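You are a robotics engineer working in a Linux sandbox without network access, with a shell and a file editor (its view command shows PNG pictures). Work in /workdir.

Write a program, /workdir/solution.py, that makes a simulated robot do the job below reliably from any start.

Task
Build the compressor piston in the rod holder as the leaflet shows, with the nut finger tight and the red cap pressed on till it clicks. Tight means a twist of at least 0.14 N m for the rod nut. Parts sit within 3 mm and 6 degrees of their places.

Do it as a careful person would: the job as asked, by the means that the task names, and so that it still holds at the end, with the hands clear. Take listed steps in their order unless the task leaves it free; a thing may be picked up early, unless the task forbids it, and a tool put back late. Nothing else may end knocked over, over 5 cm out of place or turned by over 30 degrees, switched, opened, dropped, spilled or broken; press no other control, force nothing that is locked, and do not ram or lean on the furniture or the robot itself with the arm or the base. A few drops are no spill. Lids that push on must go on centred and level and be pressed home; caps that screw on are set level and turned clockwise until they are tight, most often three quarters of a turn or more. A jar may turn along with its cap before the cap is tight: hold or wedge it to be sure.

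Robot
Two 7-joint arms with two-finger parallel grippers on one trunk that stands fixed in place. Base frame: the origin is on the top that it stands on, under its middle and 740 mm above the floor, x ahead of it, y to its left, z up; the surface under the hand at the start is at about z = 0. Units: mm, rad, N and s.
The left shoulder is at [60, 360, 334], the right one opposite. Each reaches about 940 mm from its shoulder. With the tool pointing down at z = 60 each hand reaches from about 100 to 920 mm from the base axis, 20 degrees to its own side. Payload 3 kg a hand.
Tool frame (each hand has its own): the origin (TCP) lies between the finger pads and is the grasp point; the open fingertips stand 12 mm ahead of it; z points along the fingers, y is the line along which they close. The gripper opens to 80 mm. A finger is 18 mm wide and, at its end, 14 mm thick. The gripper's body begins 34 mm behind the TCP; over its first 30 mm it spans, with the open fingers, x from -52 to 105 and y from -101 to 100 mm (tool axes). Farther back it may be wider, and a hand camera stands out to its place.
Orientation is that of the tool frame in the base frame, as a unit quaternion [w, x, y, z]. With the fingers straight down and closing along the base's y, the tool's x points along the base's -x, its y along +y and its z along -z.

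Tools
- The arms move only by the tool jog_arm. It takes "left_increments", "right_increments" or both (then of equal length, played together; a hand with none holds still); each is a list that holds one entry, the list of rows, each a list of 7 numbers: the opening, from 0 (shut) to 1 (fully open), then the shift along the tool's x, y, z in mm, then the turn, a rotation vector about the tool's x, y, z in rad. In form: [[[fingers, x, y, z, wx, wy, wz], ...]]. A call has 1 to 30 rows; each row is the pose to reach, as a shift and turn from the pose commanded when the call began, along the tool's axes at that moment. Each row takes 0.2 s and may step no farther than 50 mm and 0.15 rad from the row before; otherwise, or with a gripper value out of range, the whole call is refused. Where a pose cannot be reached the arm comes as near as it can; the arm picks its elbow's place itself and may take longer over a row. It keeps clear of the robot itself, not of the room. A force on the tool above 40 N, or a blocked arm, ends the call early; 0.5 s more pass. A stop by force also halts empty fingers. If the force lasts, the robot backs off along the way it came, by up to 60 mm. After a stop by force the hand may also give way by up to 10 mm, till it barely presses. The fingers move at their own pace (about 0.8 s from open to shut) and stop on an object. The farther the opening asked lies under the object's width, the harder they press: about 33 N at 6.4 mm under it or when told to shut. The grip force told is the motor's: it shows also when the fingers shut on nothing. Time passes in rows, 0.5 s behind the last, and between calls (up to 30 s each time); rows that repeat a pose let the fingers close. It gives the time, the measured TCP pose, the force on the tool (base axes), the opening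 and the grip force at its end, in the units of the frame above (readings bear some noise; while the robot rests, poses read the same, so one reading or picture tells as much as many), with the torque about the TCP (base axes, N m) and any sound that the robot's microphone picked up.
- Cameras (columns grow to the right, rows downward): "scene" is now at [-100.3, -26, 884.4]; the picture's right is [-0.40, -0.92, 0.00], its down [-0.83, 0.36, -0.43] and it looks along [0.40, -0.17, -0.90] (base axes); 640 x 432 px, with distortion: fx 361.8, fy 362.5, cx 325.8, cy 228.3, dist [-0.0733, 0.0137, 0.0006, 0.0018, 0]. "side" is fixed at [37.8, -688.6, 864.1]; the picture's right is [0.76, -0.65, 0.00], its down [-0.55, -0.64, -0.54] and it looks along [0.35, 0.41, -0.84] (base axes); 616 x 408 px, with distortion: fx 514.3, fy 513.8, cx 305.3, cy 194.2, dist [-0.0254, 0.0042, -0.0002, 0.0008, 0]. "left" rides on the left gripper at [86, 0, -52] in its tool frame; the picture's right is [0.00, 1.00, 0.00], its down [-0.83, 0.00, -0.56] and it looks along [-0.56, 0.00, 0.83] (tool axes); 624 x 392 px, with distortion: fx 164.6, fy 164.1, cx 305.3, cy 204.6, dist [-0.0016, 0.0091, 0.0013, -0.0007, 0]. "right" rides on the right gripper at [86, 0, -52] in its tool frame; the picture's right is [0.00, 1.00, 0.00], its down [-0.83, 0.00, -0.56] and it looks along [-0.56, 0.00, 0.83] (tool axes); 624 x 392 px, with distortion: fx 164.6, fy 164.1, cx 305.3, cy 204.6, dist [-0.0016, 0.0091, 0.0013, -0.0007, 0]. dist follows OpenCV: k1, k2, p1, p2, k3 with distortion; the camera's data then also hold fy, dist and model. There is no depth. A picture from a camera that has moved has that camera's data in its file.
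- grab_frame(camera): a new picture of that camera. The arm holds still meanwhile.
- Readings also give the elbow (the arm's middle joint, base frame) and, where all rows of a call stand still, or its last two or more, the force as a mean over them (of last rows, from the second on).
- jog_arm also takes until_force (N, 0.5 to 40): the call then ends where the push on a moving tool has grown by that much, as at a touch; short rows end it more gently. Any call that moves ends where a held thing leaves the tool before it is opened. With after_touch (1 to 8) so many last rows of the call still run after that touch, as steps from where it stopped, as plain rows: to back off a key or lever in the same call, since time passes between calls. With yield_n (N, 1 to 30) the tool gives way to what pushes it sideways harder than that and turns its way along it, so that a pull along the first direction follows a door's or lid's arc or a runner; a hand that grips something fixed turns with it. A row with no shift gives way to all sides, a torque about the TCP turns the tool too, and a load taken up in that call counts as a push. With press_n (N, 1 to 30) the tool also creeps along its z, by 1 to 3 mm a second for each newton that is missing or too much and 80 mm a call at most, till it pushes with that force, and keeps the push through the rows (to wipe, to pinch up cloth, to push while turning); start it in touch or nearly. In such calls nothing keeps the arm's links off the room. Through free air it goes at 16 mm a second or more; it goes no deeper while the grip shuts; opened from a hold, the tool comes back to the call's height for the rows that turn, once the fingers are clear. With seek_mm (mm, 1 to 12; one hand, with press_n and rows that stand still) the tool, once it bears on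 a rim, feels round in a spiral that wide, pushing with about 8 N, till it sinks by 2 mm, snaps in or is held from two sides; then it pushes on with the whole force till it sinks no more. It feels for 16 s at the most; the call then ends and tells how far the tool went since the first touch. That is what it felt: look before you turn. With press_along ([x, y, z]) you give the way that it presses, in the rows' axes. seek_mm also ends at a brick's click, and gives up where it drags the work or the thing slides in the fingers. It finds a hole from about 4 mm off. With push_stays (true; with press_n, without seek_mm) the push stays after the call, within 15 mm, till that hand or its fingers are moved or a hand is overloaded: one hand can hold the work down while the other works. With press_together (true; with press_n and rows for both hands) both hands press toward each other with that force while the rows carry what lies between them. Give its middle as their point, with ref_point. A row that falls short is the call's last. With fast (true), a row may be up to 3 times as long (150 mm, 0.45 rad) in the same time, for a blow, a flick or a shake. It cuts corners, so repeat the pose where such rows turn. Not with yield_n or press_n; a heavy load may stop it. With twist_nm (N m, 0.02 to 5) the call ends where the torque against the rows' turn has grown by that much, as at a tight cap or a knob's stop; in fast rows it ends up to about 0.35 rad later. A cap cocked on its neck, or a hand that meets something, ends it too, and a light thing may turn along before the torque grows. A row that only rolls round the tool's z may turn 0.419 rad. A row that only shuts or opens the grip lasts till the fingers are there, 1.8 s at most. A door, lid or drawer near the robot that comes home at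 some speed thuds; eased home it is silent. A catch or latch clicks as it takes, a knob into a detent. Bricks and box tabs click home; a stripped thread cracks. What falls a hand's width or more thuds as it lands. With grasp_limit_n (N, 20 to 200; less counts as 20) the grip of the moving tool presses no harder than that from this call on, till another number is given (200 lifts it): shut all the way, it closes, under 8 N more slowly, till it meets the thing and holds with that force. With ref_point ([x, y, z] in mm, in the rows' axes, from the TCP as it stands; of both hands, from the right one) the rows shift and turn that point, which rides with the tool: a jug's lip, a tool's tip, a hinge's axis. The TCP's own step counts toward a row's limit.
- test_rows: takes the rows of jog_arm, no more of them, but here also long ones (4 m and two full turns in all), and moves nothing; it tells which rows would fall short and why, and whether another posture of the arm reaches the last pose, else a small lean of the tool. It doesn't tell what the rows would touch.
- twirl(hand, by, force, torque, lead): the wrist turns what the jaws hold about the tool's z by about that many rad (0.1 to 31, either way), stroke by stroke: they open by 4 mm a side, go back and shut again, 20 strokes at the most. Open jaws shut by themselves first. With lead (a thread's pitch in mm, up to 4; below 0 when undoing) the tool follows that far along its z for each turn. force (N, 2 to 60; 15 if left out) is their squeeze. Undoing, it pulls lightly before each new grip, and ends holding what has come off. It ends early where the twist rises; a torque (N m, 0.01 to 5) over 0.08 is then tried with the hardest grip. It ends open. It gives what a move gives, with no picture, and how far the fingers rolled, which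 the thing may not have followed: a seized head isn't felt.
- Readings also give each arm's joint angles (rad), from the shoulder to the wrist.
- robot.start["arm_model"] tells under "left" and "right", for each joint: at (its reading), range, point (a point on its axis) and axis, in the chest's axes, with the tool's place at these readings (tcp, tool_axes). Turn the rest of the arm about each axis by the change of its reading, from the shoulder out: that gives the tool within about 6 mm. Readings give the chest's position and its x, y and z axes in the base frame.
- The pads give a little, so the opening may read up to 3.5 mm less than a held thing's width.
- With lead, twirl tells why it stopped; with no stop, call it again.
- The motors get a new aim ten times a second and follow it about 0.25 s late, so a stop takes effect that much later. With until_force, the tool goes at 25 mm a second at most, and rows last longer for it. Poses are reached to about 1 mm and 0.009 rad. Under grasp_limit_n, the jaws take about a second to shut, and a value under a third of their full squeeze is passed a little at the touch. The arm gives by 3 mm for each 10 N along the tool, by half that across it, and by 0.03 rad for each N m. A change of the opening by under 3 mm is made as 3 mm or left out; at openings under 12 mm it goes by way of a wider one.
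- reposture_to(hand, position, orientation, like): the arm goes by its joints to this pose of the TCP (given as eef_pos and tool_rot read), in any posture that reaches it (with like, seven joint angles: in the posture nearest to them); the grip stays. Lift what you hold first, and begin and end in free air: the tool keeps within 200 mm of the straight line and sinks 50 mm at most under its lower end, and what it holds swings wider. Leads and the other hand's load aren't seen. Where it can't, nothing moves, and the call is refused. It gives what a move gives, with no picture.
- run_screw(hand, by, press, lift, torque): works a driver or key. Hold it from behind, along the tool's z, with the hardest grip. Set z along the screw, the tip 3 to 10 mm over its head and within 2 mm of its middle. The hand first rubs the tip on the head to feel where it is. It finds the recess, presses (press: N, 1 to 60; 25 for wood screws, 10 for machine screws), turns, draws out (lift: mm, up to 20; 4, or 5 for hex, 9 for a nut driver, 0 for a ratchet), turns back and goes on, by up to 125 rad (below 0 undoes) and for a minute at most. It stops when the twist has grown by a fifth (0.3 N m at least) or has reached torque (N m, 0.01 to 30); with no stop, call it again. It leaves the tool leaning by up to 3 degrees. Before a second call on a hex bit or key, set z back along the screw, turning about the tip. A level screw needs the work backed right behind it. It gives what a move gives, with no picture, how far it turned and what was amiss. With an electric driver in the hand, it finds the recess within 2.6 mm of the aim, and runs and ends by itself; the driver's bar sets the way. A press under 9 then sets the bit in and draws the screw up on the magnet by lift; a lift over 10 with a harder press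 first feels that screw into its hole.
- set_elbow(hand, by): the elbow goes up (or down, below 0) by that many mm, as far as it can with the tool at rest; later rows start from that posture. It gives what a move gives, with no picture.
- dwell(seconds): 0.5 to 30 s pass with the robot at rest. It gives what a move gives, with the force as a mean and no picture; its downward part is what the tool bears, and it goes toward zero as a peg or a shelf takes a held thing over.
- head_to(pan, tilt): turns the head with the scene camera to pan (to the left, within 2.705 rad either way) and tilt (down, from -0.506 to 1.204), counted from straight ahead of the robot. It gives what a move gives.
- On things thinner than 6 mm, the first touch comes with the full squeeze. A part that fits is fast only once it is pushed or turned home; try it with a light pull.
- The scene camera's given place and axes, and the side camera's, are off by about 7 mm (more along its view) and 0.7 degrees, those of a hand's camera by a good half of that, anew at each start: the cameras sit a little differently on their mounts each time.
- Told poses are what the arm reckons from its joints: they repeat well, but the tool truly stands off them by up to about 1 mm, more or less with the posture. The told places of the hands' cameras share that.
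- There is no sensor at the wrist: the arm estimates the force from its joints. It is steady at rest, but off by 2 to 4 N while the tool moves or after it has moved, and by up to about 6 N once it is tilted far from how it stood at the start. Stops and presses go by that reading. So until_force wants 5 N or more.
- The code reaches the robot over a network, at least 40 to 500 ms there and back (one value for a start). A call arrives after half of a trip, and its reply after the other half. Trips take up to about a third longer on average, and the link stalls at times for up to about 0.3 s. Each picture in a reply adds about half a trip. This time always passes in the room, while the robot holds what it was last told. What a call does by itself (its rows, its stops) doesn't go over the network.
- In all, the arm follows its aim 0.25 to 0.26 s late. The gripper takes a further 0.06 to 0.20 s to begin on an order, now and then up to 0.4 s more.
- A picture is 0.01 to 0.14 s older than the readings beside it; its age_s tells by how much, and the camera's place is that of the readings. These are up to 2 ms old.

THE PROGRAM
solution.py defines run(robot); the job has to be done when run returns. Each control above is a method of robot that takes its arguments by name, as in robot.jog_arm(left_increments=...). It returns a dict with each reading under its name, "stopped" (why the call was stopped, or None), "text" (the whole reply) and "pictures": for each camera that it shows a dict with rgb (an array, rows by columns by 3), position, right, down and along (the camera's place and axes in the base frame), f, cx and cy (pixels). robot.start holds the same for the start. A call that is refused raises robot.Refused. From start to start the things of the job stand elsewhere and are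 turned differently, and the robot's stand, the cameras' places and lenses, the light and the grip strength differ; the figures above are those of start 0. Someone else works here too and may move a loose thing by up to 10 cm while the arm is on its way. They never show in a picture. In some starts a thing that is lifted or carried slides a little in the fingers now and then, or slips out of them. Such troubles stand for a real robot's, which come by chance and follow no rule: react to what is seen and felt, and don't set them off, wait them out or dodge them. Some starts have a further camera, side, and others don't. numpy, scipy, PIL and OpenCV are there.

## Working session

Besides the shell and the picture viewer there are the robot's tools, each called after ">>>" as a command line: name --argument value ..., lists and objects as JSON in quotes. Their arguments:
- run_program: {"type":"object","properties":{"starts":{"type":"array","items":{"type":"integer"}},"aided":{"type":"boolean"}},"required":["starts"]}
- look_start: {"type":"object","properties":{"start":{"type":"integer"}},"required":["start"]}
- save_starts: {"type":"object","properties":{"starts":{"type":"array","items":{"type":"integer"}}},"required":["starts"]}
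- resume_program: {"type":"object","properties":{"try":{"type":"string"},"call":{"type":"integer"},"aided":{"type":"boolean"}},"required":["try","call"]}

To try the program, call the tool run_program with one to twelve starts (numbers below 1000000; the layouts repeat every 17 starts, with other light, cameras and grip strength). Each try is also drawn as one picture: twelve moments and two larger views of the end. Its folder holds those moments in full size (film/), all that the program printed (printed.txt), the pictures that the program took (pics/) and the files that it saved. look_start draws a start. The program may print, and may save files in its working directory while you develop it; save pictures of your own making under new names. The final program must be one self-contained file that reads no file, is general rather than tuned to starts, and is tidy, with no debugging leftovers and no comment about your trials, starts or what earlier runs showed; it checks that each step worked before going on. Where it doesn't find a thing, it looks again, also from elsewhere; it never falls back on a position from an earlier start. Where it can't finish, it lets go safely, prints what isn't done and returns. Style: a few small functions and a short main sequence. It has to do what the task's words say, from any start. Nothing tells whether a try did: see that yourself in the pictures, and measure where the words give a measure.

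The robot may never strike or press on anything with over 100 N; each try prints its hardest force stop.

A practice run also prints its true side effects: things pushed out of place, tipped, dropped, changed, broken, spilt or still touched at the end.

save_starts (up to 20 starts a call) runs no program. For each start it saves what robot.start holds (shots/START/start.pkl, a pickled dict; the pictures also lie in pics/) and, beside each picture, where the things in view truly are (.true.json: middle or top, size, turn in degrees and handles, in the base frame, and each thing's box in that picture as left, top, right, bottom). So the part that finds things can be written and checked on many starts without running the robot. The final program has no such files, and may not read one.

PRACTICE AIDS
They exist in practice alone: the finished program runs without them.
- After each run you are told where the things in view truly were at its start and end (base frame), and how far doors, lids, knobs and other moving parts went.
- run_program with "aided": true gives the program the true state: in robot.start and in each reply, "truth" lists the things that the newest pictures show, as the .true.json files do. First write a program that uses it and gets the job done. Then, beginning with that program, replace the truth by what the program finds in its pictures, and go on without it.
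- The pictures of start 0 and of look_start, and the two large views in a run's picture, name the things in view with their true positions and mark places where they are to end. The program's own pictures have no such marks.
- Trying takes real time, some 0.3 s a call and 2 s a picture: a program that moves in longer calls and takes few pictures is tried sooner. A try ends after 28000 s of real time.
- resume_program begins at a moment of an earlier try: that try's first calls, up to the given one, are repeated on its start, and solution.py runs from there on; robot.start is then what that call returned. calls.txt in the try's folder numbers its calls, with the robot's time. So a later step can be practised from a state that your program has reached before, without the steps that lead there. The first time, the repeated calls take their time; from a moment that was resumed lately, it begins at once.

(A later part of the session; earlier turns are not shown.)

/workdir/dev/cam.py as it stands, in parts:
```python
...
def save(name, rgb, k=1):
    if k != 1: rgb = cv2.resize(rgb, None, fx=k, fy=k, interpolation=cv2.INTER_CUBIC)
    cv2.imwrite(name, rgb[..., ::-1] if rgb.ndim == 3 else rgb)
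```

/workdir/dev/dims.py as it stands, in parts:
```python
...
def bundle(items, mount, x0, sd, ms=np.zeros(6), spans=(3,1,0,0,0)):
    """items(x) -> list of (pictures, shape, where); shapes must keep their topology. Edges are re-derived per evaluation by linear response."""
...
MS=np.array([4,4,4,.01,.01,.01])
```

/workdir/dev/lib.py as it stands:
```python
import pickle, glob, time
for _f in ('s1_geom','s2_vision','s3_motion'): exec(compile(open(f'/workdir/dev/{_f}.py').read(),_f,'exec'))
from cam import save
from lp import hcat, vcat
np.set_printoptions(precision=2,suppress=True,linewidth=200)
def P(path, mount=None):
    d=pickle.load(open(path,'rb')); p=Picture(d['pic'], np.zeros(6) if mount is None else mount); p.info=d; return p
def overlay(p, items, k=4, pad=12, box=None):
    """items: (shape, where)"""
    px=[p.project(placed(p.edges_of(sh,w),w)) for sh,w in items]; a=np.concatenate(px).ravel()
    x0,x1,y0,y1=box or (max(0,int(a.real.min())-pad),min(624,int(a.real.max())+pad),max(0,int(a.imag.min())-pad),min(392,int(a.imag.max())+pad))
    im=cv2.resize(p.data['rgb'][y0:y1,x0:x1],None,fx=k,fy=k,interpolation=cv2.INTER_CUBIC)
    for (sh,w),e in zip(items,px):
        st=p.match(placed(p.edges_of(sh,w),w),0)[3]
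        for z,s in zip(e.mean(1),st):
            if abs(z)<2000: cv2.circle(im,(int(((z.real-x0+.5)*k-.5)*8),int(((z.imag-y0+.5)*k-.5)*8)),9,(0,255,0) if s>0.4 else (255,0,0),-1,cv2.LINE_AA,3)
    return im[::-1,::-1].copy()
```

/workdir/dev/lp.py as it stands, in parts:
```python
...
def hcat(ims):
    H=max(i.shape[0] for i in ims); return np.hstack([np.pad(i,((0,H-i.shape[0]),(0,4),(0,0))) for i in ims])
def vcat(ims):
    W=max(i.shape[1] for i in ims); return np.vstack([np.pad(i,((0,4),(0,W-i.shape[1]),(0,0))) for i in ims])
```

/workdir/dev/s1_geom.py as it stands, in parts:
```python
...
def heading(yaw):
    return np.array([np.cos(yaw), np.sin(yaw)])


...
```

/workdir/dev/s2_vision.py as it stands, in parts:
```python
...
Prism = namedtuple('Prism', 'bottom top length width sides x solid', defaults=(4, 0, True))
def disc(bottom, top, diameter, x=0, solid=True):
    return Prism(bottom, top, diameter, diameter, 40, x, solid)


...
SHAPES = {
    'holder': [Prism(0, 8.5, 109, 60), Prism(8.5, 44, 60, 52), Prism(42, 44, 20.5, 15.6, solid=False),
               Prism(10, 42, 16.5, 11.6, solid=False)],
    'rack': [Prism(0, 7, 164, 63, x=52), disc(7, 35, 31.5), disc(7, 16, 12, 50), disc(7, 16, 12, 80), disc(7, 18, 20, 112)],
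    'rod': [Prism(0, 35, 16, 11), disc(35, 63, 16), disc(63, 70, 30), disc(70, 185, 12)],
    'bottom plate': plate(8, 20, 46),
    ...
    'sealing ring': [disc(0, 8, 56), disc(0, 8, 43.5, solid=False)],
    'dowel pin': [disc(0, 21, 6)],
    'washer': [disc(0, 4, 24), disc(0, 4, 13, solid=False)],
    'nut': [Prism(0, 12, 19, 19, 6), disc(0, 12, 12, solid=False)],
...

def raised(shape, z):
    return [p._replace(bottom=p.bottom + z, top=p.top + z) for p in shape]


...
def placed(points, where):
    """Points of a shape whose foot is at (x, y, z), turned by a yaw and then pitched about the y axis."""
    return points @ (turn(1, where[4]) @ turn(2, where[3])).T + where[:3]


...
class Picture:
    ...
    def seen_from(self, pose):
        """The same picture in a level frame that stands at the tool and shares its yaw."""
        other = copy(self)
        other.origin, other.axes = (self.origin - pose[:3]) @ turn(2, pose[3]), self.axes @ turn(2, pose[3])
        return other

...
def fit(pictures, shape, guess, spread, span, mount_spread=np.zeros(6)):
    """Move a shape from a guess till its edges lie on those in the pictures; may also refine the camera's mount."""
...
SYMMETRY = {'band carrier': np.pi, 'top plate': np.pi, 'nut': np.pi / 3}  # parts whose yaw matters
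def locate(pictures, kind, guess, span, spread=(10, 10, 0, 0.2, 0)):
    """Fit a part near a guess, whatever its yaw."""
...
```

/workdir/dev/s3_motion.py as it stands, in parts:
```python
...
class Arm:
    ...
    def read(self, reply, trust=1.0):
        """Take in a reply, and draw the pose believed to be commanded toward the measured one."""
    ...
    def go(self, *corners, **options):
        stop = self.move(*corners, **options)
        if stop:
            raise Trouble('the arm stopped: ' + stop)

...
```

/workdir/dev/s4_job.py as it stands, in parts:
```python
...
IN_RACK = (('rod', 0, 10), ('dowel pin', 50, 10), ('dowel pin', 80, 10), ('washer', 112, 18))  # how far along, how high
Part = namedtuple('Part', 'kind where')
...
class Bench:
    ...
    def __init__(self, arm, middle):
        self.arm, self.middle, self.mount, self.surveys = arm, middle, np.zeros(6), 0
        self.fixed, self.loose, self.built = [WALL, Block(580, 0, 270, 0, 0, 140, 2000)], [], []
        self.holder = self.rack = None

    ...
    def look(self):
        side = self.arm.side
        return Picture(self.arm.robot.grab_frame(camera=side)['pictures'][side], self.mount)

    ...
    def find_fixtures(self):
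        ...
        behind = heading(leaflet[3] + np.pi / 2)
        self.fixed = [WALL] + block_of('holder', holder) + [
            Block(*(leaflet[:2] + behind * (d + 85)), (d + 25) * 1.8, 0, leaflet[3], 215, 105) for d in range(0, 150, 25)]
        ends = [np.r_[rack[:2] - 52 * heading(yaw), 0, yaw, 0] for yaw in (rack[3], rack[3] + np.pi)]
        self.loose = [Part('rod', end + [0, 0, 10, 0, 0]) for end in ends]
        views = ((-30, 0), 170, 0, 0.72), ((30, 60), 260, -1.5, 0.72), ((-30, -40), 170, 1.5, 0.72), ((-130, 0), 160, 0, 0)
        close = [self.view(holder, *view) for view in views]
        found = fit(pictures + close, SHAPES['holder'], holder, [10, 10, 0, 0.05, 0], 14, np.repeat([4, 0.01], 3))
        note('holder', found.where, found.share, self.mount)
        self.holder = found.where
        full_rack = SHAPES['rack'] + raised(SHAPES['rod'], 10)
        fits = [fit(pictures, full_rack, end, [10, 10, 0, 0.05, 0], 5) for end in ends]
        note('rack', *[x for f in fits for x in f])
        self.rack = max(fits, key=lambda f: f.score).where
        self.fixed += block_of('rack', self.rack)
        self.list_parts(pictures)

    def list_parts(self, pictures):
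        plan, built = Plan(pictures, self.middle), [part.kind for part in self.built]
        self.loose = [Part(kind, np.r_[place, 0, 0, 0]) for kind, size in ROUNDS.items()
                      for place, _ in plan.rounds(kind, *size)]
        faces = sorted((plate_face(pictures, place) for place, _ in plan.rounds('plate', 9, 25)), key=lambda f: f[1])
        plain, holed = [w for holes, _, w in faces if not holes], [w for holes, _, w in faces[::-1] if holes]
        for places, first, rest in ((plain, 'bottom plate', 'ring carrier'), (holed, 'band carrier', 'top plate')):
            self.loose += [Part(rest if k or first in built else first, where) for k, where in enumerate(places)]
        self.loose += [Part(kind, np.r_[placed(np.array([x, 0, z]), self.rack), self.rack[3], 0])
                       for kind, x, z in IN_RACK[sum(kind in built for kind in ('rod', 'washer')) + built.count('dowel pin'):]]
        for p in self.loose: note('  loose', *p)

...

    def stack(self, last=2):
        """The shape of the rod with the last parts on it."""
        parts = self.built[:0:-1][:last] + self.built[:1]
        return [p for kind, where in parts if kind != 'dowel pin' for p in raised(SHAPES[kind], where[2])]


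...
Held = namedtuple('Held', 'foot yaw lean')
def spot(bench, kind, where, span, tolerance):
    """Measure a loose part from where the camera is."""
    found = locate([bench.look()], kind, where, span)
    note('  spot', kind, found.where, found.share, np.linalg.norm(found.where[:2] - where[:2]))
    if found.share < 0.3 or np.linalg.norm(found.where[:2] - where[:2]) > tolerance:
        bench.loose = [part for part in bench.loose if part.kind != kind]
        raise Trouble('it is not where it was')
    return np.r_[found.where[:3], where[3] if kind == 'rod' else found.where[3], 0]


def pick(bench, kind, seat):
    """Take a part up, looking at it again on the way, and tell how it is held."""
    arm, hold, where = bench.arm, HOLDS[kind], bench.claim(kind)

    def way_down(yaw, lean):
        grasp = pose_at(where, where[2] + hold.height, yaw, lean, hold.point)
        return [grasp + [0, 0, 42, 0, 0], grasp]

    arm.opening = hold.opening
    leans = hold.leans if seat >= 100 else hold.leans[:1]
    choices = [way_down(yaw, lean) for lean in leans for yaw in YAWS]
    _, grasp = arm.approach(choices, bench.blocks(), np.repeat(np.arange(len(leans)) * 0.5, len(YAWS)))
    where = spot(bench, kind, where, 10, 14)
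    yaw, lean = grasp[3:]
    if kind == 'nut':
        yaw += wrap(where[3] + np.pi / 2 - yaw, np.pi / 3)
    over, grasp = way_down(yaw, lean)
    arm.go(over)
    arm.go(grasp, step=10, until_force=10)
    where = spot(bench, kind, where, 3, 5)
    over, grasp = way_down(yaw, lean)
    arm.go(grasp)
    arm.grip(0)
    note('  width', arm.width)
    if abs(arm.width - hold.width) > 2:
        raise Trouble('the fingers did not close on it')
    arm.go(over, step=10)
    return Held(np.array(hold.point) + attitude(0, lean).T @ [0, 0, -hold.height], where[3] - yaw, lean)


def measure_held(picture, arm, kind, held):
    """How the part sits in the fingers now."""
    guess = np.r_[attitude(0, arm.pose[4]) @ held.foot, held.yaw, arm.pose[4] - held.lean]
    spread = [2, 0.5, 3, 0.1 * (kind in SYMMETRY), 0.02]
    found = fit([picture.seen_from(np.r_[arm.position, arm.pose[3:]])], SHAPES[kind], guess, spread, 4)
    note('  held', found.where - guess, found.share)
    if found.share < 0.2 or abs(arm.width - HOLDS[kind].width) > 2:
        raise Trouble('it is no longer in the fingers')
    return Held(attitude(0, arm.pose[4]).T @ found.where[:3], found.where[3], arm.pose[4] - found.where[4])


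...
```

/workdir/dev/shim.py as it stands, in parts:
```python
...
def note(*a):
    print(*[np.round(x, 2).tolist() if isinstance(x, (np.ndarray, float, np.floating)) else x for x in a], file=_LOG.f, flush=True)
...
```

>>> run_program --starts '[52]' --aided true

```text
start 52: the program ran to its end; ended at 600 s after 353 calls; force stops 0; side effects: none; picture: runs/023_start52/film.png
truly, at the start (base frame, mm): piston rod middle [481.0, 404.0, 103.0], turned -61.0 degrees; bottom plate middle [251.0, 248.0, 10.0], turned -88.0 degrees; rider band middle [142.0, -72.0, 6.0], turned -95.0 degrees; ring carrier middle [291.0, 350.0, 7.0], turned -61.0 degrees; scraper ring middle [406.0, 19.0, 4.0], turned -87.0 degrees; ring carrier middle [303.0, 433.0, 7.0], turned -93.0 degrees; sealing ring middle [203.0, 141.0, 4.0], turned -66.0 degrees; ring carrier middle [212.0, 501.0, 7.0], turned -78.0 degrees; sealing ring middle [231.0, 21.0, 4.0], turned -83.0 degrees; band carrier middle [384.0, 335.0, 9.0], turned -99.0 degrees; rider band middle [350.0, -76.0, 6.0], turned -99.0 degrees; dowel pin middle [505.0, 360.0, 21.0], turned -61.0 degrees; dowel pin middle [519.0, 334.0, 21.0], turned -61.0 degrees; top plate middle [306.0, 511.0, 5.0], turned -95.0 degrees; rod washer middle [534.0, 306.0, 20.0], turned -61.0 degrees; rod nut middle [357.0, 138.0, 6.0], turned -88.0 degrees
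truly, at the end (base frame, mm): piston rod middle [360.0, 220.0, 103.0], turned -90.0 degrees; bottom plate middle [360.0, 220.0, 90.0], turned 1.0 degrees; rider band middle [360.0, 220.0, 151.0], turned -82.0 degrees; ring carrier middle [360.0, 220.0, 120.0], turned -93.0 degrees; scraper ring middle [360.0, 219.0, 109.0], turned 17.0 degrees; ring carrier middle [360.0, 220.0, 107.0], turned -154.0 degrees; sealing ring middle [360.0, 219.0, 136.0], turned -39.0 degrees; ring carrier middle [360.0, 219.0, 134.0], turned -141.0 degrees; sealing ring middle [359.0, 220.0, 123.0], turned -54.0 degrees; band carrier middle [360.0, 220.0, 149.0], turned 92.0 degrees; rider band middle [360.0, 220.0, 94.0], turned -70.0 degrees; top plate middle [306.0, 511.0, 5.0], turned -95.0 degrees; rod washer middle [535.0, 306.0, 20.0], turned -61.0 degrees; rod nut middle [357.0, 138.0, 6.0], turned -88.0 degrees; thread cap middle [412.0, 95.0, 7.0], turned -102.0 degrees; setting block middle [506.0, 359.0, 18.0], turned -61.0 degrees
dowel pin 145 it did not go down
dowel pin 145 it did not go down
dowel pin 145 it is not where it was
robot time 599.7 calls 353 cpu 26
```

```bash
cd /workdir; grep -vE "^[0-9]+ |loose" runs/023_start52/log.txt | cut -c1-170 | sed 's/the force on the tool changed by as much as was asked/F/'
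```

```text
fixtures [0.8399999737739563, 0.7599999904632568, 0.5600000023841858] [356.0, 216.0, 0.0, -1.54, 0.0] [502.0, 356.0, 0.0, -1.06, 0.0] [510.0, -8.0, 0.0, -1.68, 0.0]
holder [361.06, 220.02, 0.0, -1.57, 0.0] 0.51 [1.22, 6.1, 6.06, 0.0, 0.0, 0.0]
rack [481.61, 404.94, 0.0, -1.06, 0.0] 0.46 219.85 [531.81, 314.07, 0.0, 2.07, 0.0] 0.26 -52.49
STEP rod 10
  spot rod [481.44, 403.77, 10.0, -1.06, 0.0] 0.38 1.19
  spot rod [482.0, 404.26, 10.0, -1.06, 0.0] 0.46 0.75
  width 11.4
  held [-0.39, 0.13, -0.53, 0.0, 0.01] 0.47
  goal [360.44, 219.76, 0.0, -1.57, 0.0] 0.43
  lower [0.86, 0.23, -0.33] stopped in row 11 (left hand): F; the commanded pose now lies on the row's line, as far al
  inspect [1.64, 0.14, -2.42, 0.0, 0.0] 0.5
STEP bottom plate 80
  spot bottom plate [252.06, 248.28, 0.0, 1.05, 0.0] 0.57 0.29
  spot bottom plate [252.13, 248.31, 0.0, 1.05, 0.0] 0.52 0.07
  width 45.0
  held [0.98, 0.22, -0.0, 0.0, -0.0] 0.48
  goal [360.54, 219.71, 0.0, -1.57, 0.0] 0.54
  lower [0.13, 0.22, 0.05] stopped in row 22 (left hand): F; the commanded pose now lies on the row's line, as far alo
  inspect [-0.69, 0.84, -2.43, 0.0, 0.0] 0.39
STEP rider band 88
  spot rider band [351.06, -75.79, 0.0, 0.0, 0.0] 0.67 0.96
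  spot rider band [351.38, -75.75, 0.0, 0.0, 0.0] 0.61 0.31
  width 54.9
  held [-0.38, 0.04, 0.08, 0.0, -0.02] 0.55
  goal [360.76, 219.92, 0.0, -1.57, 0.0] 0.48
  lower [0.17, 0.02, -0.23] stopped in row 21 (left hand): F; the commanded pose now lies on the row's line, as far al
  inspect [0.9, -0.41, 1.28, 0.0, 0.0] 0.44
STEP ring carrier 100
  spot ring carrier [304.38, 433.36, 0.0, 0.87, 0.0] 0.6 0.75
  spot ring carrier [304.49, 433.24, 0.0, 0.87, 0.0] 0.59 0.16
  width 40.8
  held [-0.55, 0.49, 0.58, 0.0, -0.01] 0.59
  goal [361.33, 219.68, 0.0, -1.57, 0.0] 0.46
  lower [-0.17, -0.11, 0.45] stopped in row 19 (left hand): F; the commanded pose now lies on the row's line, as far a
  inspect [-0.74, -0.11, 1.26, 0.0, 0.0] 0.57
STEP scraper ring 105
  spot scraper ring [407.35, 18.44, 0.0, 0.0, 0.0] 0.73 0.79
  spot scraper ring [407.35, 18.52, 0.0, 0.0, 0.0] 0.67 0.07
  width 54.9
  held [1.24, 0.73, -0.52, 0.0, -0.02] 0.64
  goal [360.44, 220.07, 0.0, -1.57, 0.0] 0.58
  lower [0.8, -0.47, -0.06] stopped in row 18 (left hand): F; the commanded pose now lies on the row's line, as far al
  inspect [0.54, -1.04, 0.46, 0.0, 0.0] 0.53
STEP ring carrier 113.5
  spot ring carrier [292.39, 350.27, 0.0, 1.57, 0.0] 0.63 0.47
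  spot ring carrier [292.47, 350.26, 0.0, 1.57, 0.0] 0.6 0.08
  width 40.8
  held [0.42, 0.24, -0.25, 0.0, -0.02] 0.58
  goal [361.09, 219.75, 0.0, -1.57, 0.0] 0.48
  lower [-0.14, -0.11, 0.02] stopped in row 16 (left hand): F; the commanded pose now lies on the row's line, as far a
  inspect [-0.52, -0.41, 1.3, 0.0, 0.0] 0.55
STEP sealing ring 118.5
  spot sealing ring [231.3, 21.06, 0.0, 0.0, 0.0] 0.6 1.27
  spot sealing ring [231.38, 21.0, 0.0, 0.0, 0.0] 0.51 0.1
  width 54.9
  held [1.16, 0.46, -0.53, 0.0, 0.01] 0.52
  goal [360.53, 219.46, 0.0, -1.57, 0.0] 0.58
  lower [-0.22, 0.26, -0.18] stopped in row 16 (left hand): F; the commanded pose now lies on the row's line, as far a
  inspect [-0.89, -0.01, 0.29, 0.0, 0.0] 0.44
STEP ring carrier 127
  spot ring carrier [213.27, 501.66, 0.0, 0.7, 0.0] 0.6 0.8
  spot ring carrier [213.32, 501.51, 0.0, 0.7, 0.0] 0.59 0.16
  width 40.8
  held [0.11, 0.51, -0.26, 0.0, -0.02] 0.57
  goal [359.22, 219.93, 0.0, -1.57, 0.0] 0.44
  lower [1.09, -0.06, -0.39] stopped in row 14 (left hand): F; the commanded pose now lies on the row's line, as far a
  inspect [1.22, -0.55, 0.66, 0.0, 0.0] 0.57
STEP sealing ring 132
  spot sealing ring [204.03, 140.64, 0.0, 0.0, 0.0] 0.6 2.07
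  spot sealing ring [203.87, 140.74, 0.0, 0.0, 0.0] 0.55 0.19
  width 54.9
  held [1.18, 1.04, 0.51, 0.0, 0.01] 0.5
  goal [360.43, 219.95, 0.0, -1.57, 0.0] 0.56
  lower [0.71, -0.62, 0.47] stopped in row 13 (left hand): F; the commanded pose now lies on the row's line, as far al
  inspect [-0.41, -0.94, 1.2, 0.0, 0.0] 0.41
STEP band carrier 140
  spot band carrier [384.9, 334.83, 0.0, 4.54, 0.0] 0.56 1.23
  spot band carrier [384.92, 334.62, 0.0, 7.68, 0.0] 0.51 0.22
  width 45.0
  held [-1.43, 0.12, -0.63, 0.02, 0.01] 0.5
  goal [361.13, 220.79, 0.0, -1.57, 0.0] 0.42
  lower [0.24, -0.27, 0.09] stopped in row 12 (left hand): F; the commanded pose now lies on the row's line, as far al
  inspect [0.02, -0.46, 0.26, -0.0, 0.0] 0.48
STEP rider band 145
  spot rider band [142.86, -72.05, 0.0, 0.0, 0.0] 0.66 1.14
  spot rider band [142.86, -72.05, 0.0, 0.0, 0.0] 0.64 0.0
  width 54.9
  held [-0.66, 0.1, -0.61, 0.0, -0.04] 0.58
  goal [360.65, 219.81, 0.0, -1.57, 0.0] 0.51
  lower [0.83, -0.55, 0.13] stopped in row 11 (left hand): F; the commanded pose now lies on the row's line, as far al
  inspect [1.43, -0.33, 0.72, 0.0, 0.0] 0.5
STEP dowel pin 145
  spot dowel pin [505.17, 360.05, 10.0, -1.06, 0.0] 0.49 1.35
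  spot dowel pin [504.96, 360.53, 10.0, -1.06, 0.0] 0.46 0.52
  width 4.8
  held [4.46, 0.11, -3.43, 0.0, -0.01] 0.53
  goal [361.42, 220.04, 0.0, 4.72, 0.0] 0.38
  lower [0.76, -0.24, 8.93] stopped in row 10 (left hand): F; the commanded pose now lies on the row's line, as far al
  felt [0.96, -0.04, 8.63]
  lower [0.76, 0.66, 8.93] stopped in row 2 (left hand): F; the commanded pose now lies on the row's line, as far alon
  felt [0.66, 0.36, 8.23]
  lower [1.36, 1.16, 7.83] stopped in row 2 (left hand): F; the commanded pose now lies on the row's line, as far alon
  felt [1.86, -3.34, 8.43]
TROUBLE it did not go down
  spot dowel pin [521.1, 328.72, 10.0, -1.06, 0.0] 0.48 6.29
  spot dowel pin [521.74, 326.79, 10.0, -1.06, 0.0] 0.41 2.03
  width 4.8
  held [0.27, 0.7, -0.71, 0.0, 0.0] 0.28
  goal [361.26, 220.74, 0.0, 4.69, 0.0] 0.38
  lower [1.01, -0.23, 10.59] stopped in row 9 (left hand): F; the commanded pose now lies on the row's line, as far al
  felt [-0.19, 2.77, 9.89]
  lower [-0.39, 3.27, 10.59] stopped in row 2 (left hand): F; the commanded pose now lies on the row's line, as far al
  felt [0.11, 7.57, 4.69]
  lower [1.01, 7.77, 4.69] stopped in row 2 (left hand): F; the commanded pose now lies on the row's line, as far alon
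  felt [2.11, 8.17, 4.19]
TROUBLE it did not go down
  spot dowel pin [496.1, 363.25, 10.0, -1.06, 0.0] 0.32 9.97
  spot dowel pin [495.9, 363.46, 10.0, -1.06, 0.0] 0.16 0.29
TROUBLE it is not where it was
```

```bash
cd /workdir; grep -n -A200 "STEP dowel" runs/023_start52/log.txt | grep -E "PIC" | head -12; cat > /tmp/a.py <<'E'
from lib import *
import re,sys
d='/workdir/runs/023_start52'; L=open(d+'/log.txt').read(); L=L[L.index('STEP dowel'):]
ns=re.findall(r'^(\d+) PIC',L,re.M); ims=[]
for n in ns[:8]:
    p=P(f'{d}/p{int(n):03d}.pkl'); im=p.data['rgb'][::-1,::-1][60:300,220:420]
    ims.append(cv2.resize(im,None,fx=2,fy=2,interpolation=cv2.INTER_CUBIC))
    print(n,p.info['p'],[(t['centre'],t['tilt']) for t in p.info['truth'] if t['name']=='dowel pin'])
save('/workdir/v/a.png',vcat([hcat(ims[:4]),hcat(ims[4:])]))
E
dev/py /tmp/a.py
```

```text
367-288 PIC pick/spot/look
371-291 PIC pick/spot/look
379-298 PIC place/look
396-307 PIC place/look
403-314 PIC pick/spot/look
407-317 PIC pick/spot/look
415-324 PIC place/look
432-333 PIC place/look
439-340 PIC pick/claim/overview/view/look
441-343 PIC pick/claim/overview/view/look
443-346 PIC pick/claim/overview/view/look
451-349 PIC pick/spot/look
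288 [502.4 362.   77.4] [([505.0, 360.0, 21.0], 0), ([519.0, 334.0, 21.0], 0)]
291 [502.1 360.8  35.7] [([505.0, 360.0, 21.0], 0), ([519.0, 334.0, 21.0], 0)]
298 [361.2 205.8 232.4] [([361.0, 203.0, 217.0], 1), ([519.0, 334.0, 21.0], 0)]
307 [363.1 241.5 182.4] [([363.0, 240.0, 168.0], 12), ([519.0, 334.0, 21.0], 0)]
314 [519.5 338.8  77. ] [([363.0, 236.0, 164.0], 64), ([519.0, 334.0, 21.0], 0)]
317 [520.2 332.1  35.6] [([363.0, 236.0, 164.0], 64), ([519.0, 334.0, 21.0], 0)]
324 [361.3 205.4 232.3] [([363.0, 236.0, 164.0], 64), ([361.0, 209.0, 218.0], 1)]
333 [363.  249.7 175.4] [([369.0, 236.0, 160.0], 88), ([363.0, 253.0, 161.0], 1)]
```

View /workdir/v/a.png

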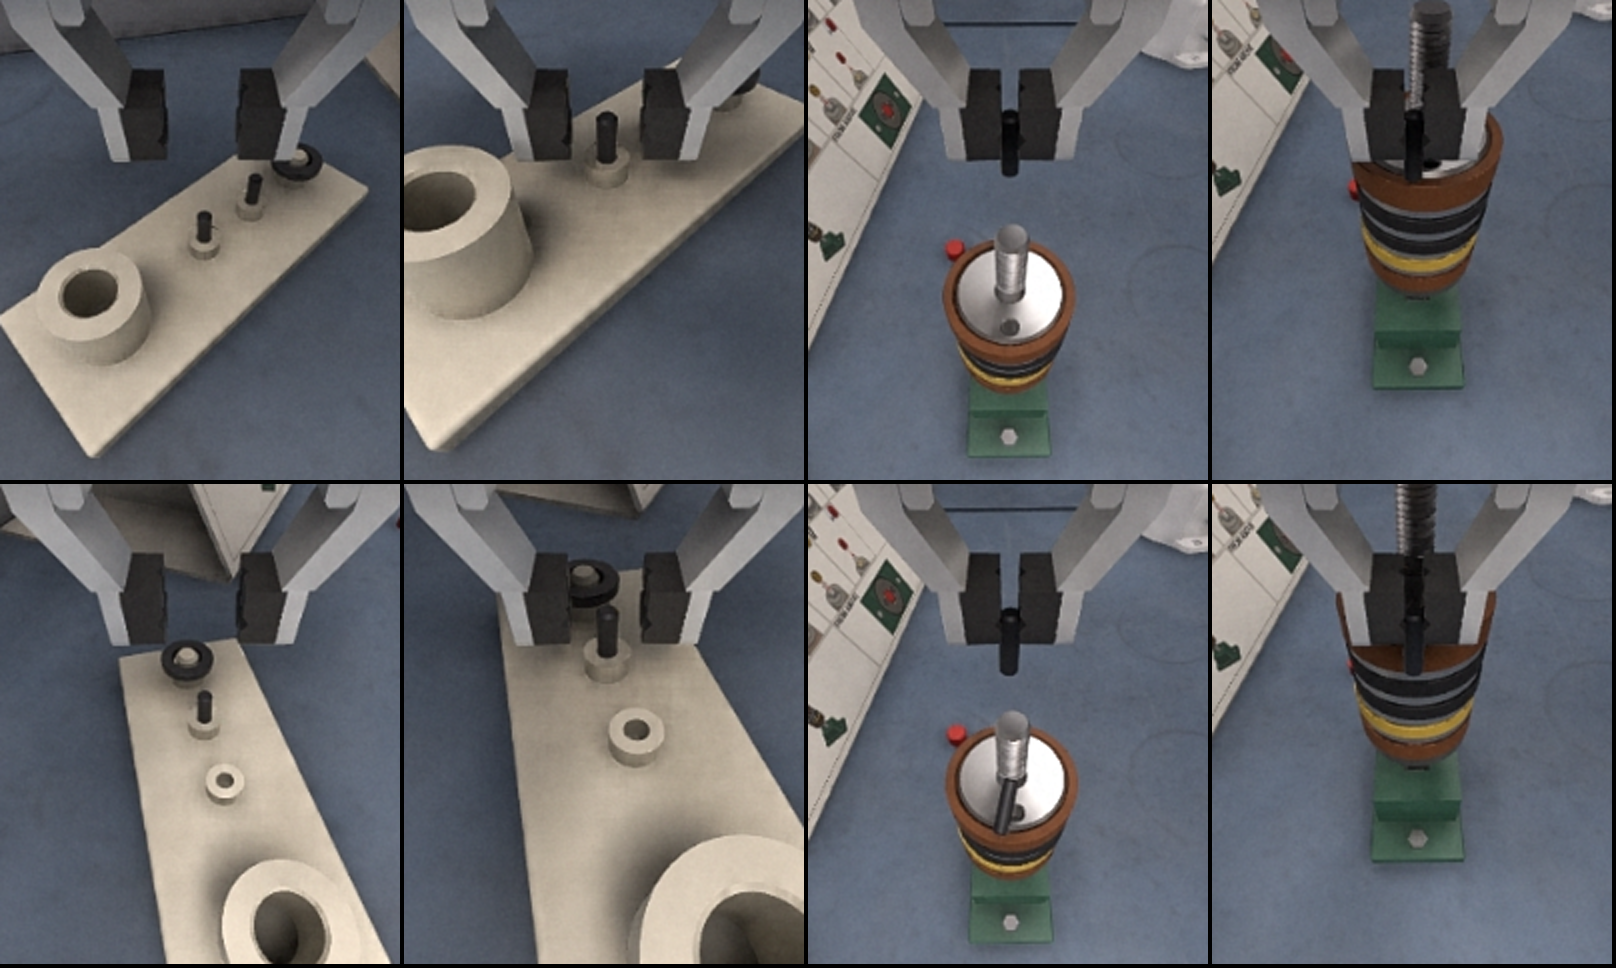

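```bash
cd /workdir; cat >> dev/lib.py <<'E'
import re
def runlog(d):
    L=open(d+'/log.txt').read(); m=np.array(eval(re.search(r'^mount (\[.*\])',L,re.M).group(1)))/[1,1,1,1e3,1e3,1e3] if '\nmount' in L else np.array(eval(re.search(r'^holder .* (\[.*\])',L,re.M).group(1)))
    return L,m
def tool_pose(p):
    R=p.info['R']; yaw=np.arctan2(-R[0,1],R[1,1]); return np.r_[p.info['p'],yaw,np.arctan2(-R[:2,2]@heading(yaw),-R[2,2])]
E
cat > /tmp/a.py <<'E'
from lib import *
d='/workdir/runs/023_start52'; L,m=runlog(d); ims=[]
for n in (298,324):
    p=P(f'{d}/p{n:03d}.pkl',m); q=p.seen_from(tool_pose(p)); g=np.array([3.5,0,-25.5,0,0])
    f=fit([q],SHAPES['dowel pin'],g,[2,.5,3,0,.02],4); print(f.where-g)
    for w in (g,f.where): ims.append(overlay(q,[(SHAPES['dowel pin'],w)],8,box=(280,330,230,290)))
p=P(f'{d}/p291.pkl',m)
ims.append(overlay(p,[(SHAPES['rack']+raised(SHAPES['dowel pin'],10),np.array([481.3,404,0,-1.06,0]))],3,box=(200,420,130,290)))
save('/workdir/v/a.png',hcat(ims))
E
dev/py /tmp/a.py
```

```text
[ 4.98 -0.14 -3.3   0.   -0.  ]
[-1.48  0.46 -3.17  0.   -0.  ]
```

View /workdir/v/a.png

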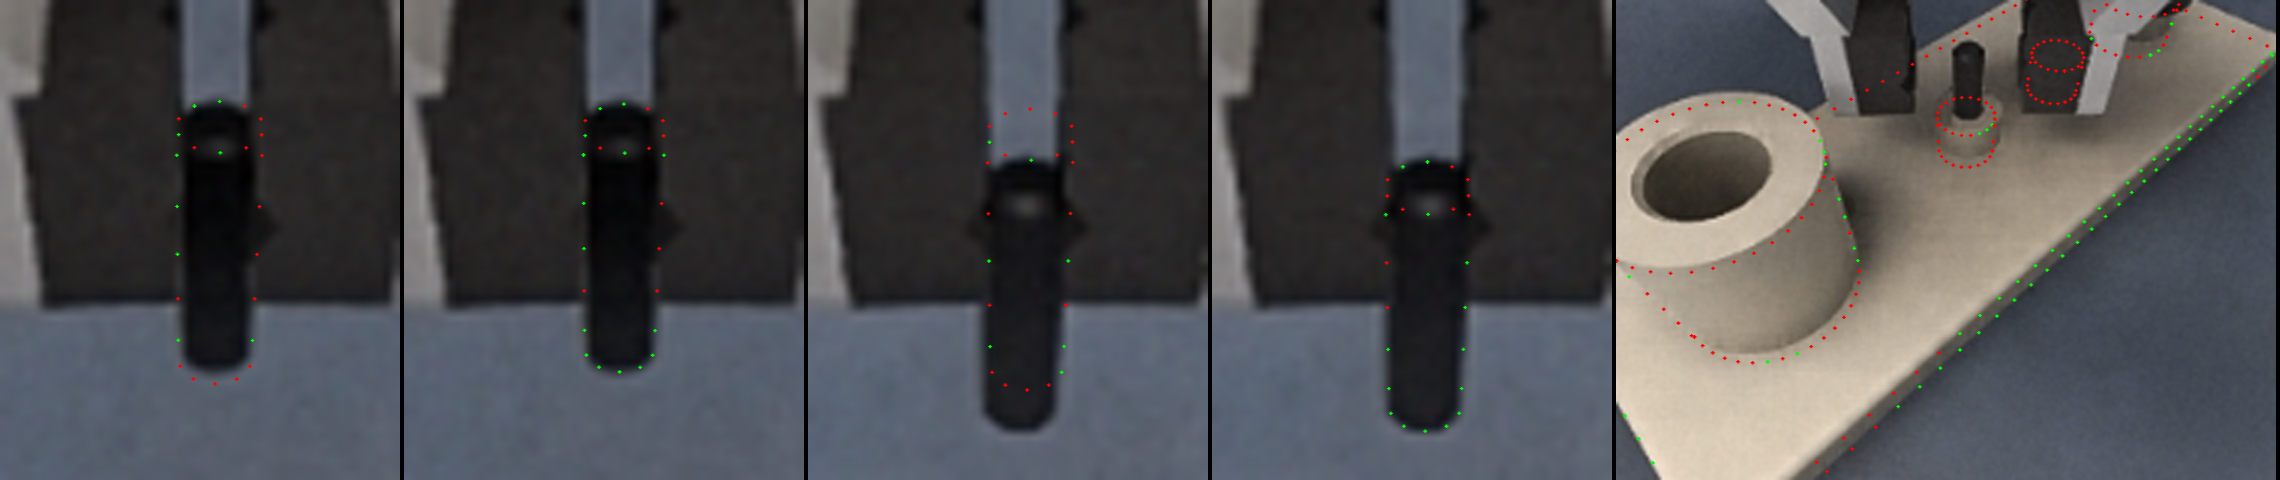

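```bash
cd /workdir; cat > /tmp/a.py <<'E'
from dims import *
d='/workdir/runs/023_start52'; L,m=runlog(d)
ns=[int(n) for n in re.findall(r'^(\d+) PIC',L,re.M)]
m[:]=0; ps=[P(f'{d}/p{n:03d}.pkl',m) for n in ns[:7]]
f=fit(ps,SHAPES['holder'],np.array([356,216,0,-1.54,0]),[10,10,0,.05,0],14,MS); print(f.where,m*[1,1,1,1e3,1e3,1e3])
A=[P(f'{d}/p{n:03d}.pkl',m) for n in (288,291)]; B=[P(f'{d}/p{n:03d}.pkl',m) for n in (314,317)]
def shp(x,pins):
    return [Prism(0,x[3],x[4],x[5],x=x[6]),disc(x[3],x[7],x[8]),disc(x[3],x[7],x[9],solid=False),disc(x[3],x[10],x[11],50),disc(x[3],x[10],x[11],80),disc(x[3],18,x[12],112),disc(18,x[13],x[14],112)]+[disc(x[10],x[15],x[16],k) for k in pins]
x0=[481.3,404,-1.06,7,164,63,52,35,31.5,17,16,12.5,18,22,24,30.5,5.6]
x=bundle(lambda x:[(A,shp(x,(50,80)),[x[0],x[1],0,x[2],0]),(B,shp(x,(80,)),[x[0],x[1],0,x[2],0])],m,x0,[2,2,.03,1,3,2,2,2,2,2,2,2,2,1,1,1,.5],spans=(2,1,0,0,0))
print(x)
save('/workdir/v/a.png',hcat([overlay(p,[(shp(x,pins),np.array([x[0],x[1],0,x[2],0]))],4,box=(210,410,80,290)) for p,pins in ((A[0],(50,80)),(B[1],(80,)))]))
E
dev/py /tmp/a.py
```

```text
[361.04 220.07   0.    -1.57   0.  ] [1.4  6.21 6.13 4.12 3.06 4.07]
[481.76 404.4   -1.07   9.39 163.8   63.43  52.29  35.92  32.07  16.78  17.12  13.74  16.88  22.24  23.24  30.41   5.84]
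```

View /workdir/v/a.png

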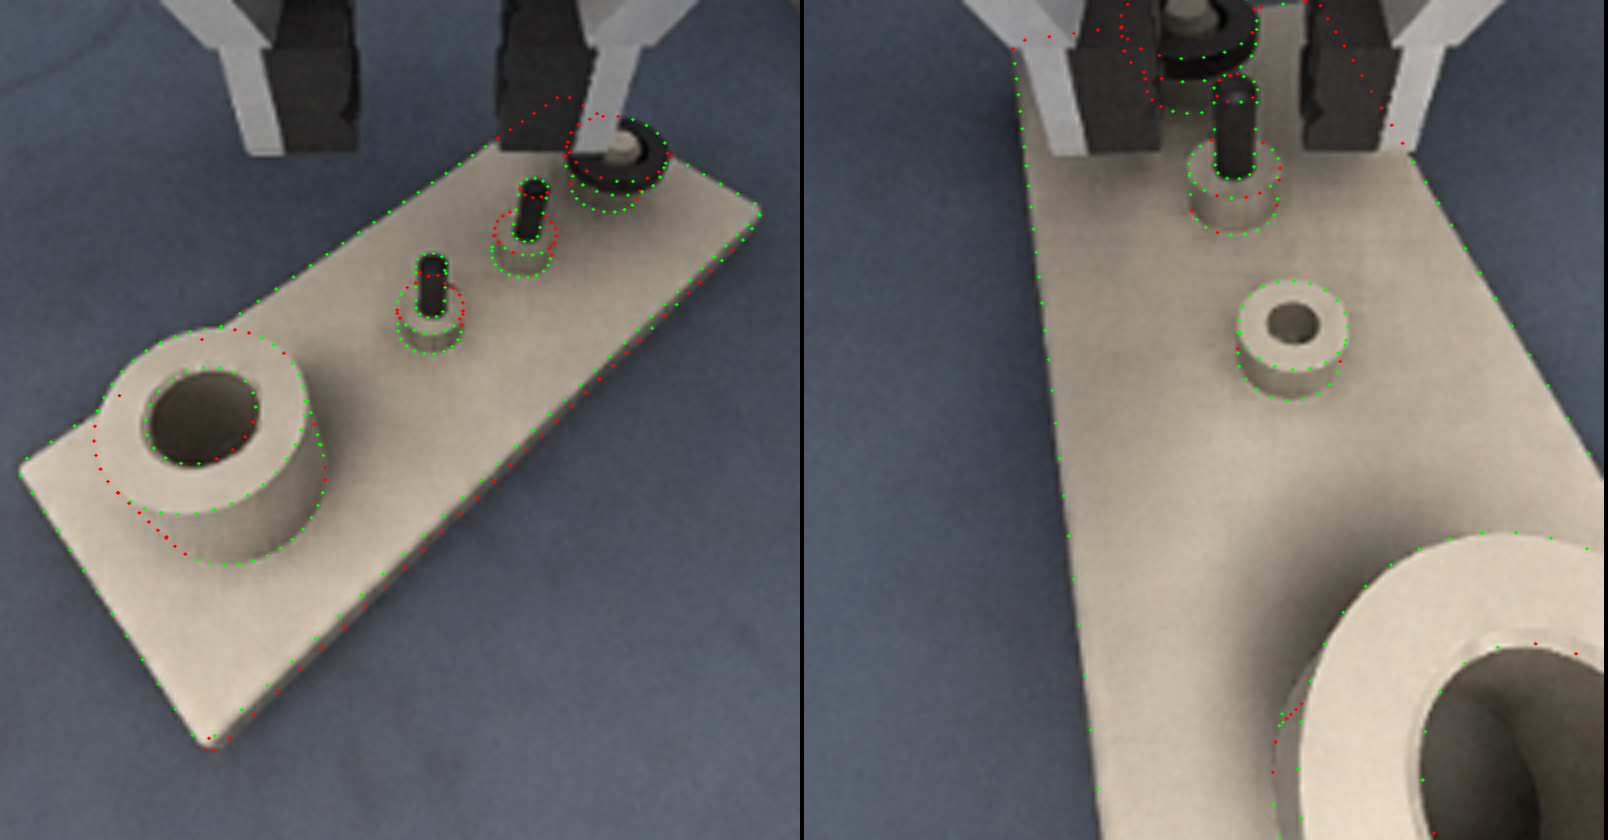

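```bash
cd /workdir; python - <<'E'
s=open('/workdir/dev/s2_vision.py').read()
a=s.index("    'rack':"); b=s.index("    'rod':")
s=s[:a]+"""    'rack': [Prism(0, 9.5, 164, 63.5, x=52.3), disc(9.5, 36, 32), disc(9.5, 36, 17, solid=False),
             disc(9.5, 17, 13.7, 50), disc(9.5, 17, 13.7, 80), disc(9.5, 18, 17, 112)],
"""+s[b:]
s=s.replace("'dowel pin': [disc(0, 21, 6)]","'dowel pin': [disc(0.8, 20.4, 5.8)]").replace("'washer': [disc(0, 4, 24),","'washer': [disc(0, 4, 23.5),")
s=s.replace('''def raised(shape, z):
    return [p._replace(bottom=p.bottom + z, top=p.top + z) for p in shape]''','''def shifted(shape, x, z):
    return [p._replace(x=p.x + x, bottom=p.bottom + z, top=p.top + z) for p in shape]''')
open('/workdir/dev/s2_vision.py','w').write(s)
s=open('/workdir/dev/s4_job.py').read()
s=s.replace("        full_rack = SHAPES['rack'] + raised(SHAPES['rod'], 10)\n        fits = [fit(pictures, full_rack, end,","        fits = [fit(pictures, self.rack_shape(), end,")
s=s.replace("raised(SHAPES[kind], where[2])","shifted(SHAPES[kind], 0, where[2])")
s=s.replace("self.holder = self.rack = None","self.holder, self.rack, self.racked = None, None, list(IN_RACK)")
s=s.replace("""        self.loose += [Part(kind, np.r_[placed(np.array([x, 0, z]), self.rack), self.rack[3], 0])
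                       for kind, x, z in IN_RACK[sum(kind in built for kind in ('rod', 'washer')) + built.count('dowel pin'):]]
""","""        self.loose += [Part(kind, self.in_rack(x, z)) for kind, x, z in self.racked]
""")
s=s.replace("""    def stack(self, last=2):""","""    def in_rack(self, x, z):
        return np.r_[placed(np.array([x, 0, z]), self.rack), self.rack[3], 0]

    def rack_shape(self):
        return SHAPES['rack'] + [p for kind, x, z in self.racked for p in shifted(SHAPES[kind], x, z)]

    def stack(self, last=2):""")
s=s.replace("""    found = locate([bench.look()], kind, where, span)
    note('  spot'""","""    if where[2] > 0:
        found = fit([bench.look()], bench.rack_shape(), bench.rack, [3, 3, 0, 0.03, 0], 4)
        bench.rack = found.where
        found = found._replace(where=bench.in_rack(*bench.racked[0][1:]))
    else:
        found = locate([bench.look()], kind, where, span)
    note('  spot'""")
s=s.replace("    return np.r_[found.where[:3], where[3] if kind == 'rod' else found.where[3], 0]","    return found.where")
s=s.replace("""    arm.go(over, step=10)
    return Held(""","""    arm.go(over, step=10)
    if where[2] > 0:
        bench.racked.pop(0)
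    return Held(""")
s=s.replace("spread = [2, 0.5, 3, 0.1 * (kind in SYMMETRY), 0.02]","spread = [2 if held.lean > 0.2 else 0.3, 0.5, 3, 0.1 * (kind in SYMMETRY), 0.01]")
s=s.replace("note('holder', found.where, found.share, self.mount)","note('holder', found.where, found.share); note('mount', self.mount * [1, 1, 1, 1e3, 1e3, 1e3])")
open('/workdir/dev/s4_job.py','w').write(s)
E
dev/mk
cat > dev/lg <<'E'
#!/bin/bash
# lg RUN [from-pattern]: the notes of a run
sed -n "/${2:-.}/,\$p" /workdir/runs/$1*/log.txt | grep -vE "^[0-9]+ |loose" | sed 's/stopped in row [0-9]* ([a-z]* hand): //; s/the force on the tool changed by as much as was asked.*/F/; s/; the commanded pose.*//' | cut -c1-150
E
chmod +x dev/lg
```

```text
901 solution.py
```

>>> run_program --starts '[51,53,54]' --aided true

```text
start 51: the program ran to its end; ended at 681 s after 454 calls; force stops 0; side effects: none; picture: runs/024_start51/film.png
truly, at the start (base frame, mm): piston rod middle [528.0, 51.0, 103.0], turned -88.0 degrees; bottom plate middle [250.0, -138.0, 10.0], turned -68.0 degrees; rider band middle [255.0, -507.0, 6.0], turned -111.0 degrees; ring carrier middle [222.0, -47.0, 7.0], turned -96.0 degrees; scraper ring middle [389.0, -435.0, 4.0], turned -71.0 degrees; ring carrier middle [178.0, 35.0, 7.0], turned -78.0 degrees; sealing ring middle [179.0, -260.0, 4.0], turned -81.0 degrees; ring carrier middle [282.0, 39.0, 7.0], turned -114.0 degrees; sealing ring middle [213.0, -360.0, 4.0], turned -95.0 degrees; band carrier middle [369.0, 21.0, 9.0], turned -79.0 degrees; rider band middle [390.0, -526.0, 6.0], turned -98.0 degrees; dowel pin middle [529.0, 1.0, 21.0], turned -88.0 degrees; dowel pin middle [531.0, -29.0, 21.0], turned -88.0 degrees; top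 plate middle [336.0, 162.0, 5.0], turned -111.0 degrees; rod washer middle [532.0, -61.0, 20.0], turned -88.0 degrees; rod nut middle [269.0, -215.0, 6.0], turned -104.0 degrees
truly, at the end (base frame, mm): piston rod middle [360.0, -180.0, 103.0], turned -90.0 degrees; bottom plate middle [360.0, -180.0, 90.0], turned -113.0 degrees; rider band middle [360.0, -180.0, 151.0], turned -60.0 degrees; ring carrier middle [360.0, -180.0, 134.0], turned -124.0 degrees; scraper ring middle [361.0, -180.0, 109.0], turned 65.0 degrees; ring carrier middle [360.0, -180.0, 107.0], turned -123.0 degrees; sealing ring middle [360.0, -179.0, 123.0], turned -94.0 degrees; ring carrier middle [360.0, -180.0, 120.0], turned 158.0 degrees; sealing ring middle [360.0, -179.0, 136.0], turned -78.0 degrees; band carrier middle [360.0, -180.0, 149.0], turned -84.0 degrees; rider band middle [360.0, -180.0, 94.0], turned 157.0 degrees; dowel pin middle [361.0, -196.0, 156.0], turned -66.0 degrees; dowel pin middle [358.0, -163.0, 156.0], turned 99.0 degrees; top plate middle [360.0, -180.0, 162.0], turned -84.0 degrees; rod washer middle [360.0, -180.0, 169.0], turned -91.0 degrees; rod nut middle [269.0, -215.0, 6.0], turned -104.0 degrees
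ring carrier 100 it is not where it was
washer 167 it did not go down
washer 167 it is nowhere to be seen
washer 167 it is nowhere to be seen
robot time 681.2 calls 454 cpu 44

start 53: the program ran to its end; ended at 804 s after 454 calls; force stops 0; side effects: none; picture: runs/024_start53/film.png
truly, at the start (base frame, mm): piston rod middle [523.0, 451.0, 103.0], turned -66.0 degrees; bottom plate middle [380.0, 328.0, 10.0], turned -102.0 degrees; rider band middle [206.0, -77.0, 6.0], turned -112.0 degrees; ring carrier middle [241.0, 226.0, 7.0], turned -102.0 degrees; scraper ring middle [326.0, -24.0, 4.0], turned -79.0 degrees; ring carrier middle [176.0, 441.0, 7.0], turned -83.0 degrees; sealing ring middle [284.0, 139.0, 4.0], turned -86.0 degrees; ring carrier middle [222.0, 529.0, 7.0], turned -73.0 degrees; sealing ring middle [153.0, 35.0, 4.0], turned -103.0 degrees; band carrier middle [358.0, 406.0, 9.0], turned -82.0 degrees; rider band middle [354.0, -129.0, 6.0], turned -109.0 degrees; dowel pin middle [543.0, 405.0, 21.0], turned -66.0 degrees; dowel pin middle [555.0, 378.0, 21.0], turned -66.0 degrees; top plate middle [337.0, 564.0, 5.0], turned -111.0 degrees; rod washer middle [569.0, 348.0, 20.0], turned -66.0 degrees; rod nut middle [344.0, 64.0, 6.0], turned -81.0 degrees
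truly, at the end (base frame, mm): piston rod middle [360.0, 220.0, 103.0], turned -89.0 degrees; bottom plate middle [360.0, 220.0, 90.0], turned 169.0 degrees; rider band middle [360.0, 220.0, 151.0], turned -126.0 degrees; ring carrier middle [360.0, 220.0, 120.0], turned -41.0 degrees; scraper ring middle [361.0, 220.0, 109.0], turned -49.0 degrees; ring carrier middle [360.0, 220.0, 133.0], turned -157.0 degrees; sealing ring middle [360.0, 220.0, 136.0], turned -10.0 degrees; ring carrier middle [360.0, 220.0, 107.0], turned -147.0 degrees; sealing ring middle [360.0, 220.0, 122.0], turned -103.0 degrees; band carrier middle [360.0, 220.0, 149.0], turned -91.0 degrees; rider band middle [360.0, 219.0, 94.0], turned -49.0 degrees; dowel pin middle [360.0, 236.0, 156.0], turned -146.0 degrees; dowel pin middle [360.0, 203.0, 155.0], turned 120.0 degrees; top plate middle [360.0, 220.0, 162.0], turned 88.0 degrees; rod washer middle [360.0, 220.0, 169.0], turned 54.0 degrees; rod nut middle [360.0, 220.0, 177.0], turned -19.0 degrees
rider band 145 the arm stopped: stopped in row 5 (left hand): the held thing left the tool; the commanded pose is now the measured one
done
robot time 803.8 calls 454 cpu 37

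start 54: the program ran to its end; ended at 672 s after 403 calls; force stops 0; side effects: none; picture: runs/024_start54/film.png
truly, at the start (base frame, mm): piston rod middle [573.0, 342.0, 103.0], turned -112.0 degrees; bottom plate middle [429.0, 334.0, 10.0], turned -94.0 degrees; rider band middle [176.0, -87.0, 6.0], turned -86.0 degrees; ring carrier middle [213.0, 223.0, 7.0], turned -100.0 degrees; scraper ring middle [355.0, 27.0, 4.0], turned -103.0 degrees; ring carrier middle [278.0, 309.0, 7.0], turned -56.0 degrees; sealing ring middle [207.0, 143.0, 4.0], turned -79.0 degrees; ring carrier middle [202.0, 545.0, 7.0], turned -105.0 degrees; sealing ring middle [211.0, 11.0, 4.0], turned -109.0 degrees; band carrier middle [350.0, 423.0, 9.0], turned -116.0 degrees; rider band middle [259.0, -76.0, 6.0], turned -86.0 degrees; dowel pin middle [554.0, 296.0, 21.0], turned -112.0 degrees; dowel pin middle [543.0, 268.0, 21.0], turned -112.0 degrees; top plate middle [463.0, 513.0, 5.0], turned -80.0 degrees; rod washer middle [531.0, 238.0, 20.0], turned -112.0 degrees; rod nut middle [393.0, 136.0, 6.0], turned -87.0 degrees
truly, at the end (base frame, mm): piston rod middle [360.0, 220.0, 103.0], turned -90.0 degrees; bottom plate middle [360.0, 220.0, 90.0], turned -140.0 degrees; rider band middle [360.0, 221.0, 151.0], turned -84.0 degrees; ring carrier middle [360.0, 220.0, 120.0], turned -40.0 degrees; scraper ring middle [360.0, 220.0, 109.0], turned -88.0 degrees; ring carrier middle [360.0, 220.0, 107.0], turned -116.0 degrees; sealing ring middle [360.0, 220.0, 136.0], turned -46.0 degrees; ring carrier middle [360.0, 220.0, 134.0], turned 179.0 degrees; sealing ring middle [360.0, 220.0, 123.0], turned -109.0 degrees; band carrier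 middle [360.0, 220.0, 149.0], turned -88.0 degrees; rider band middle [360.0, 220.0, 94.0], turned -73.0 degrees; top plate middle [463.0, 513.0, 5.0], turned -80.0 degrees; rod washer middle [530.0, 240.0, 20.0], turned -112.0 degrees; rod nut middle [393.0, 136.0, 6.0], turned -87.0 degrees; thread cap middle [432.0, 114.0, 7.0], turned -91.0 degrees; leaflet middle [589.0, -88.0, 133.0], turned -94.0 degrees
ring carrier 100 the arm stopped: stopped in row 4 (left hand): the held thing left the tool; the commanded pose is now the measured one
dowel pin 145 the arm stopped: stopped in row 9 (left hand): the held thing left the tool; the commanded pose is now the measured one
dowel pin 145 it is nowhere to be seen
dowel pin 145 it is nowhere to be seen
robot time 671.8 calls 403 cpu 38
```

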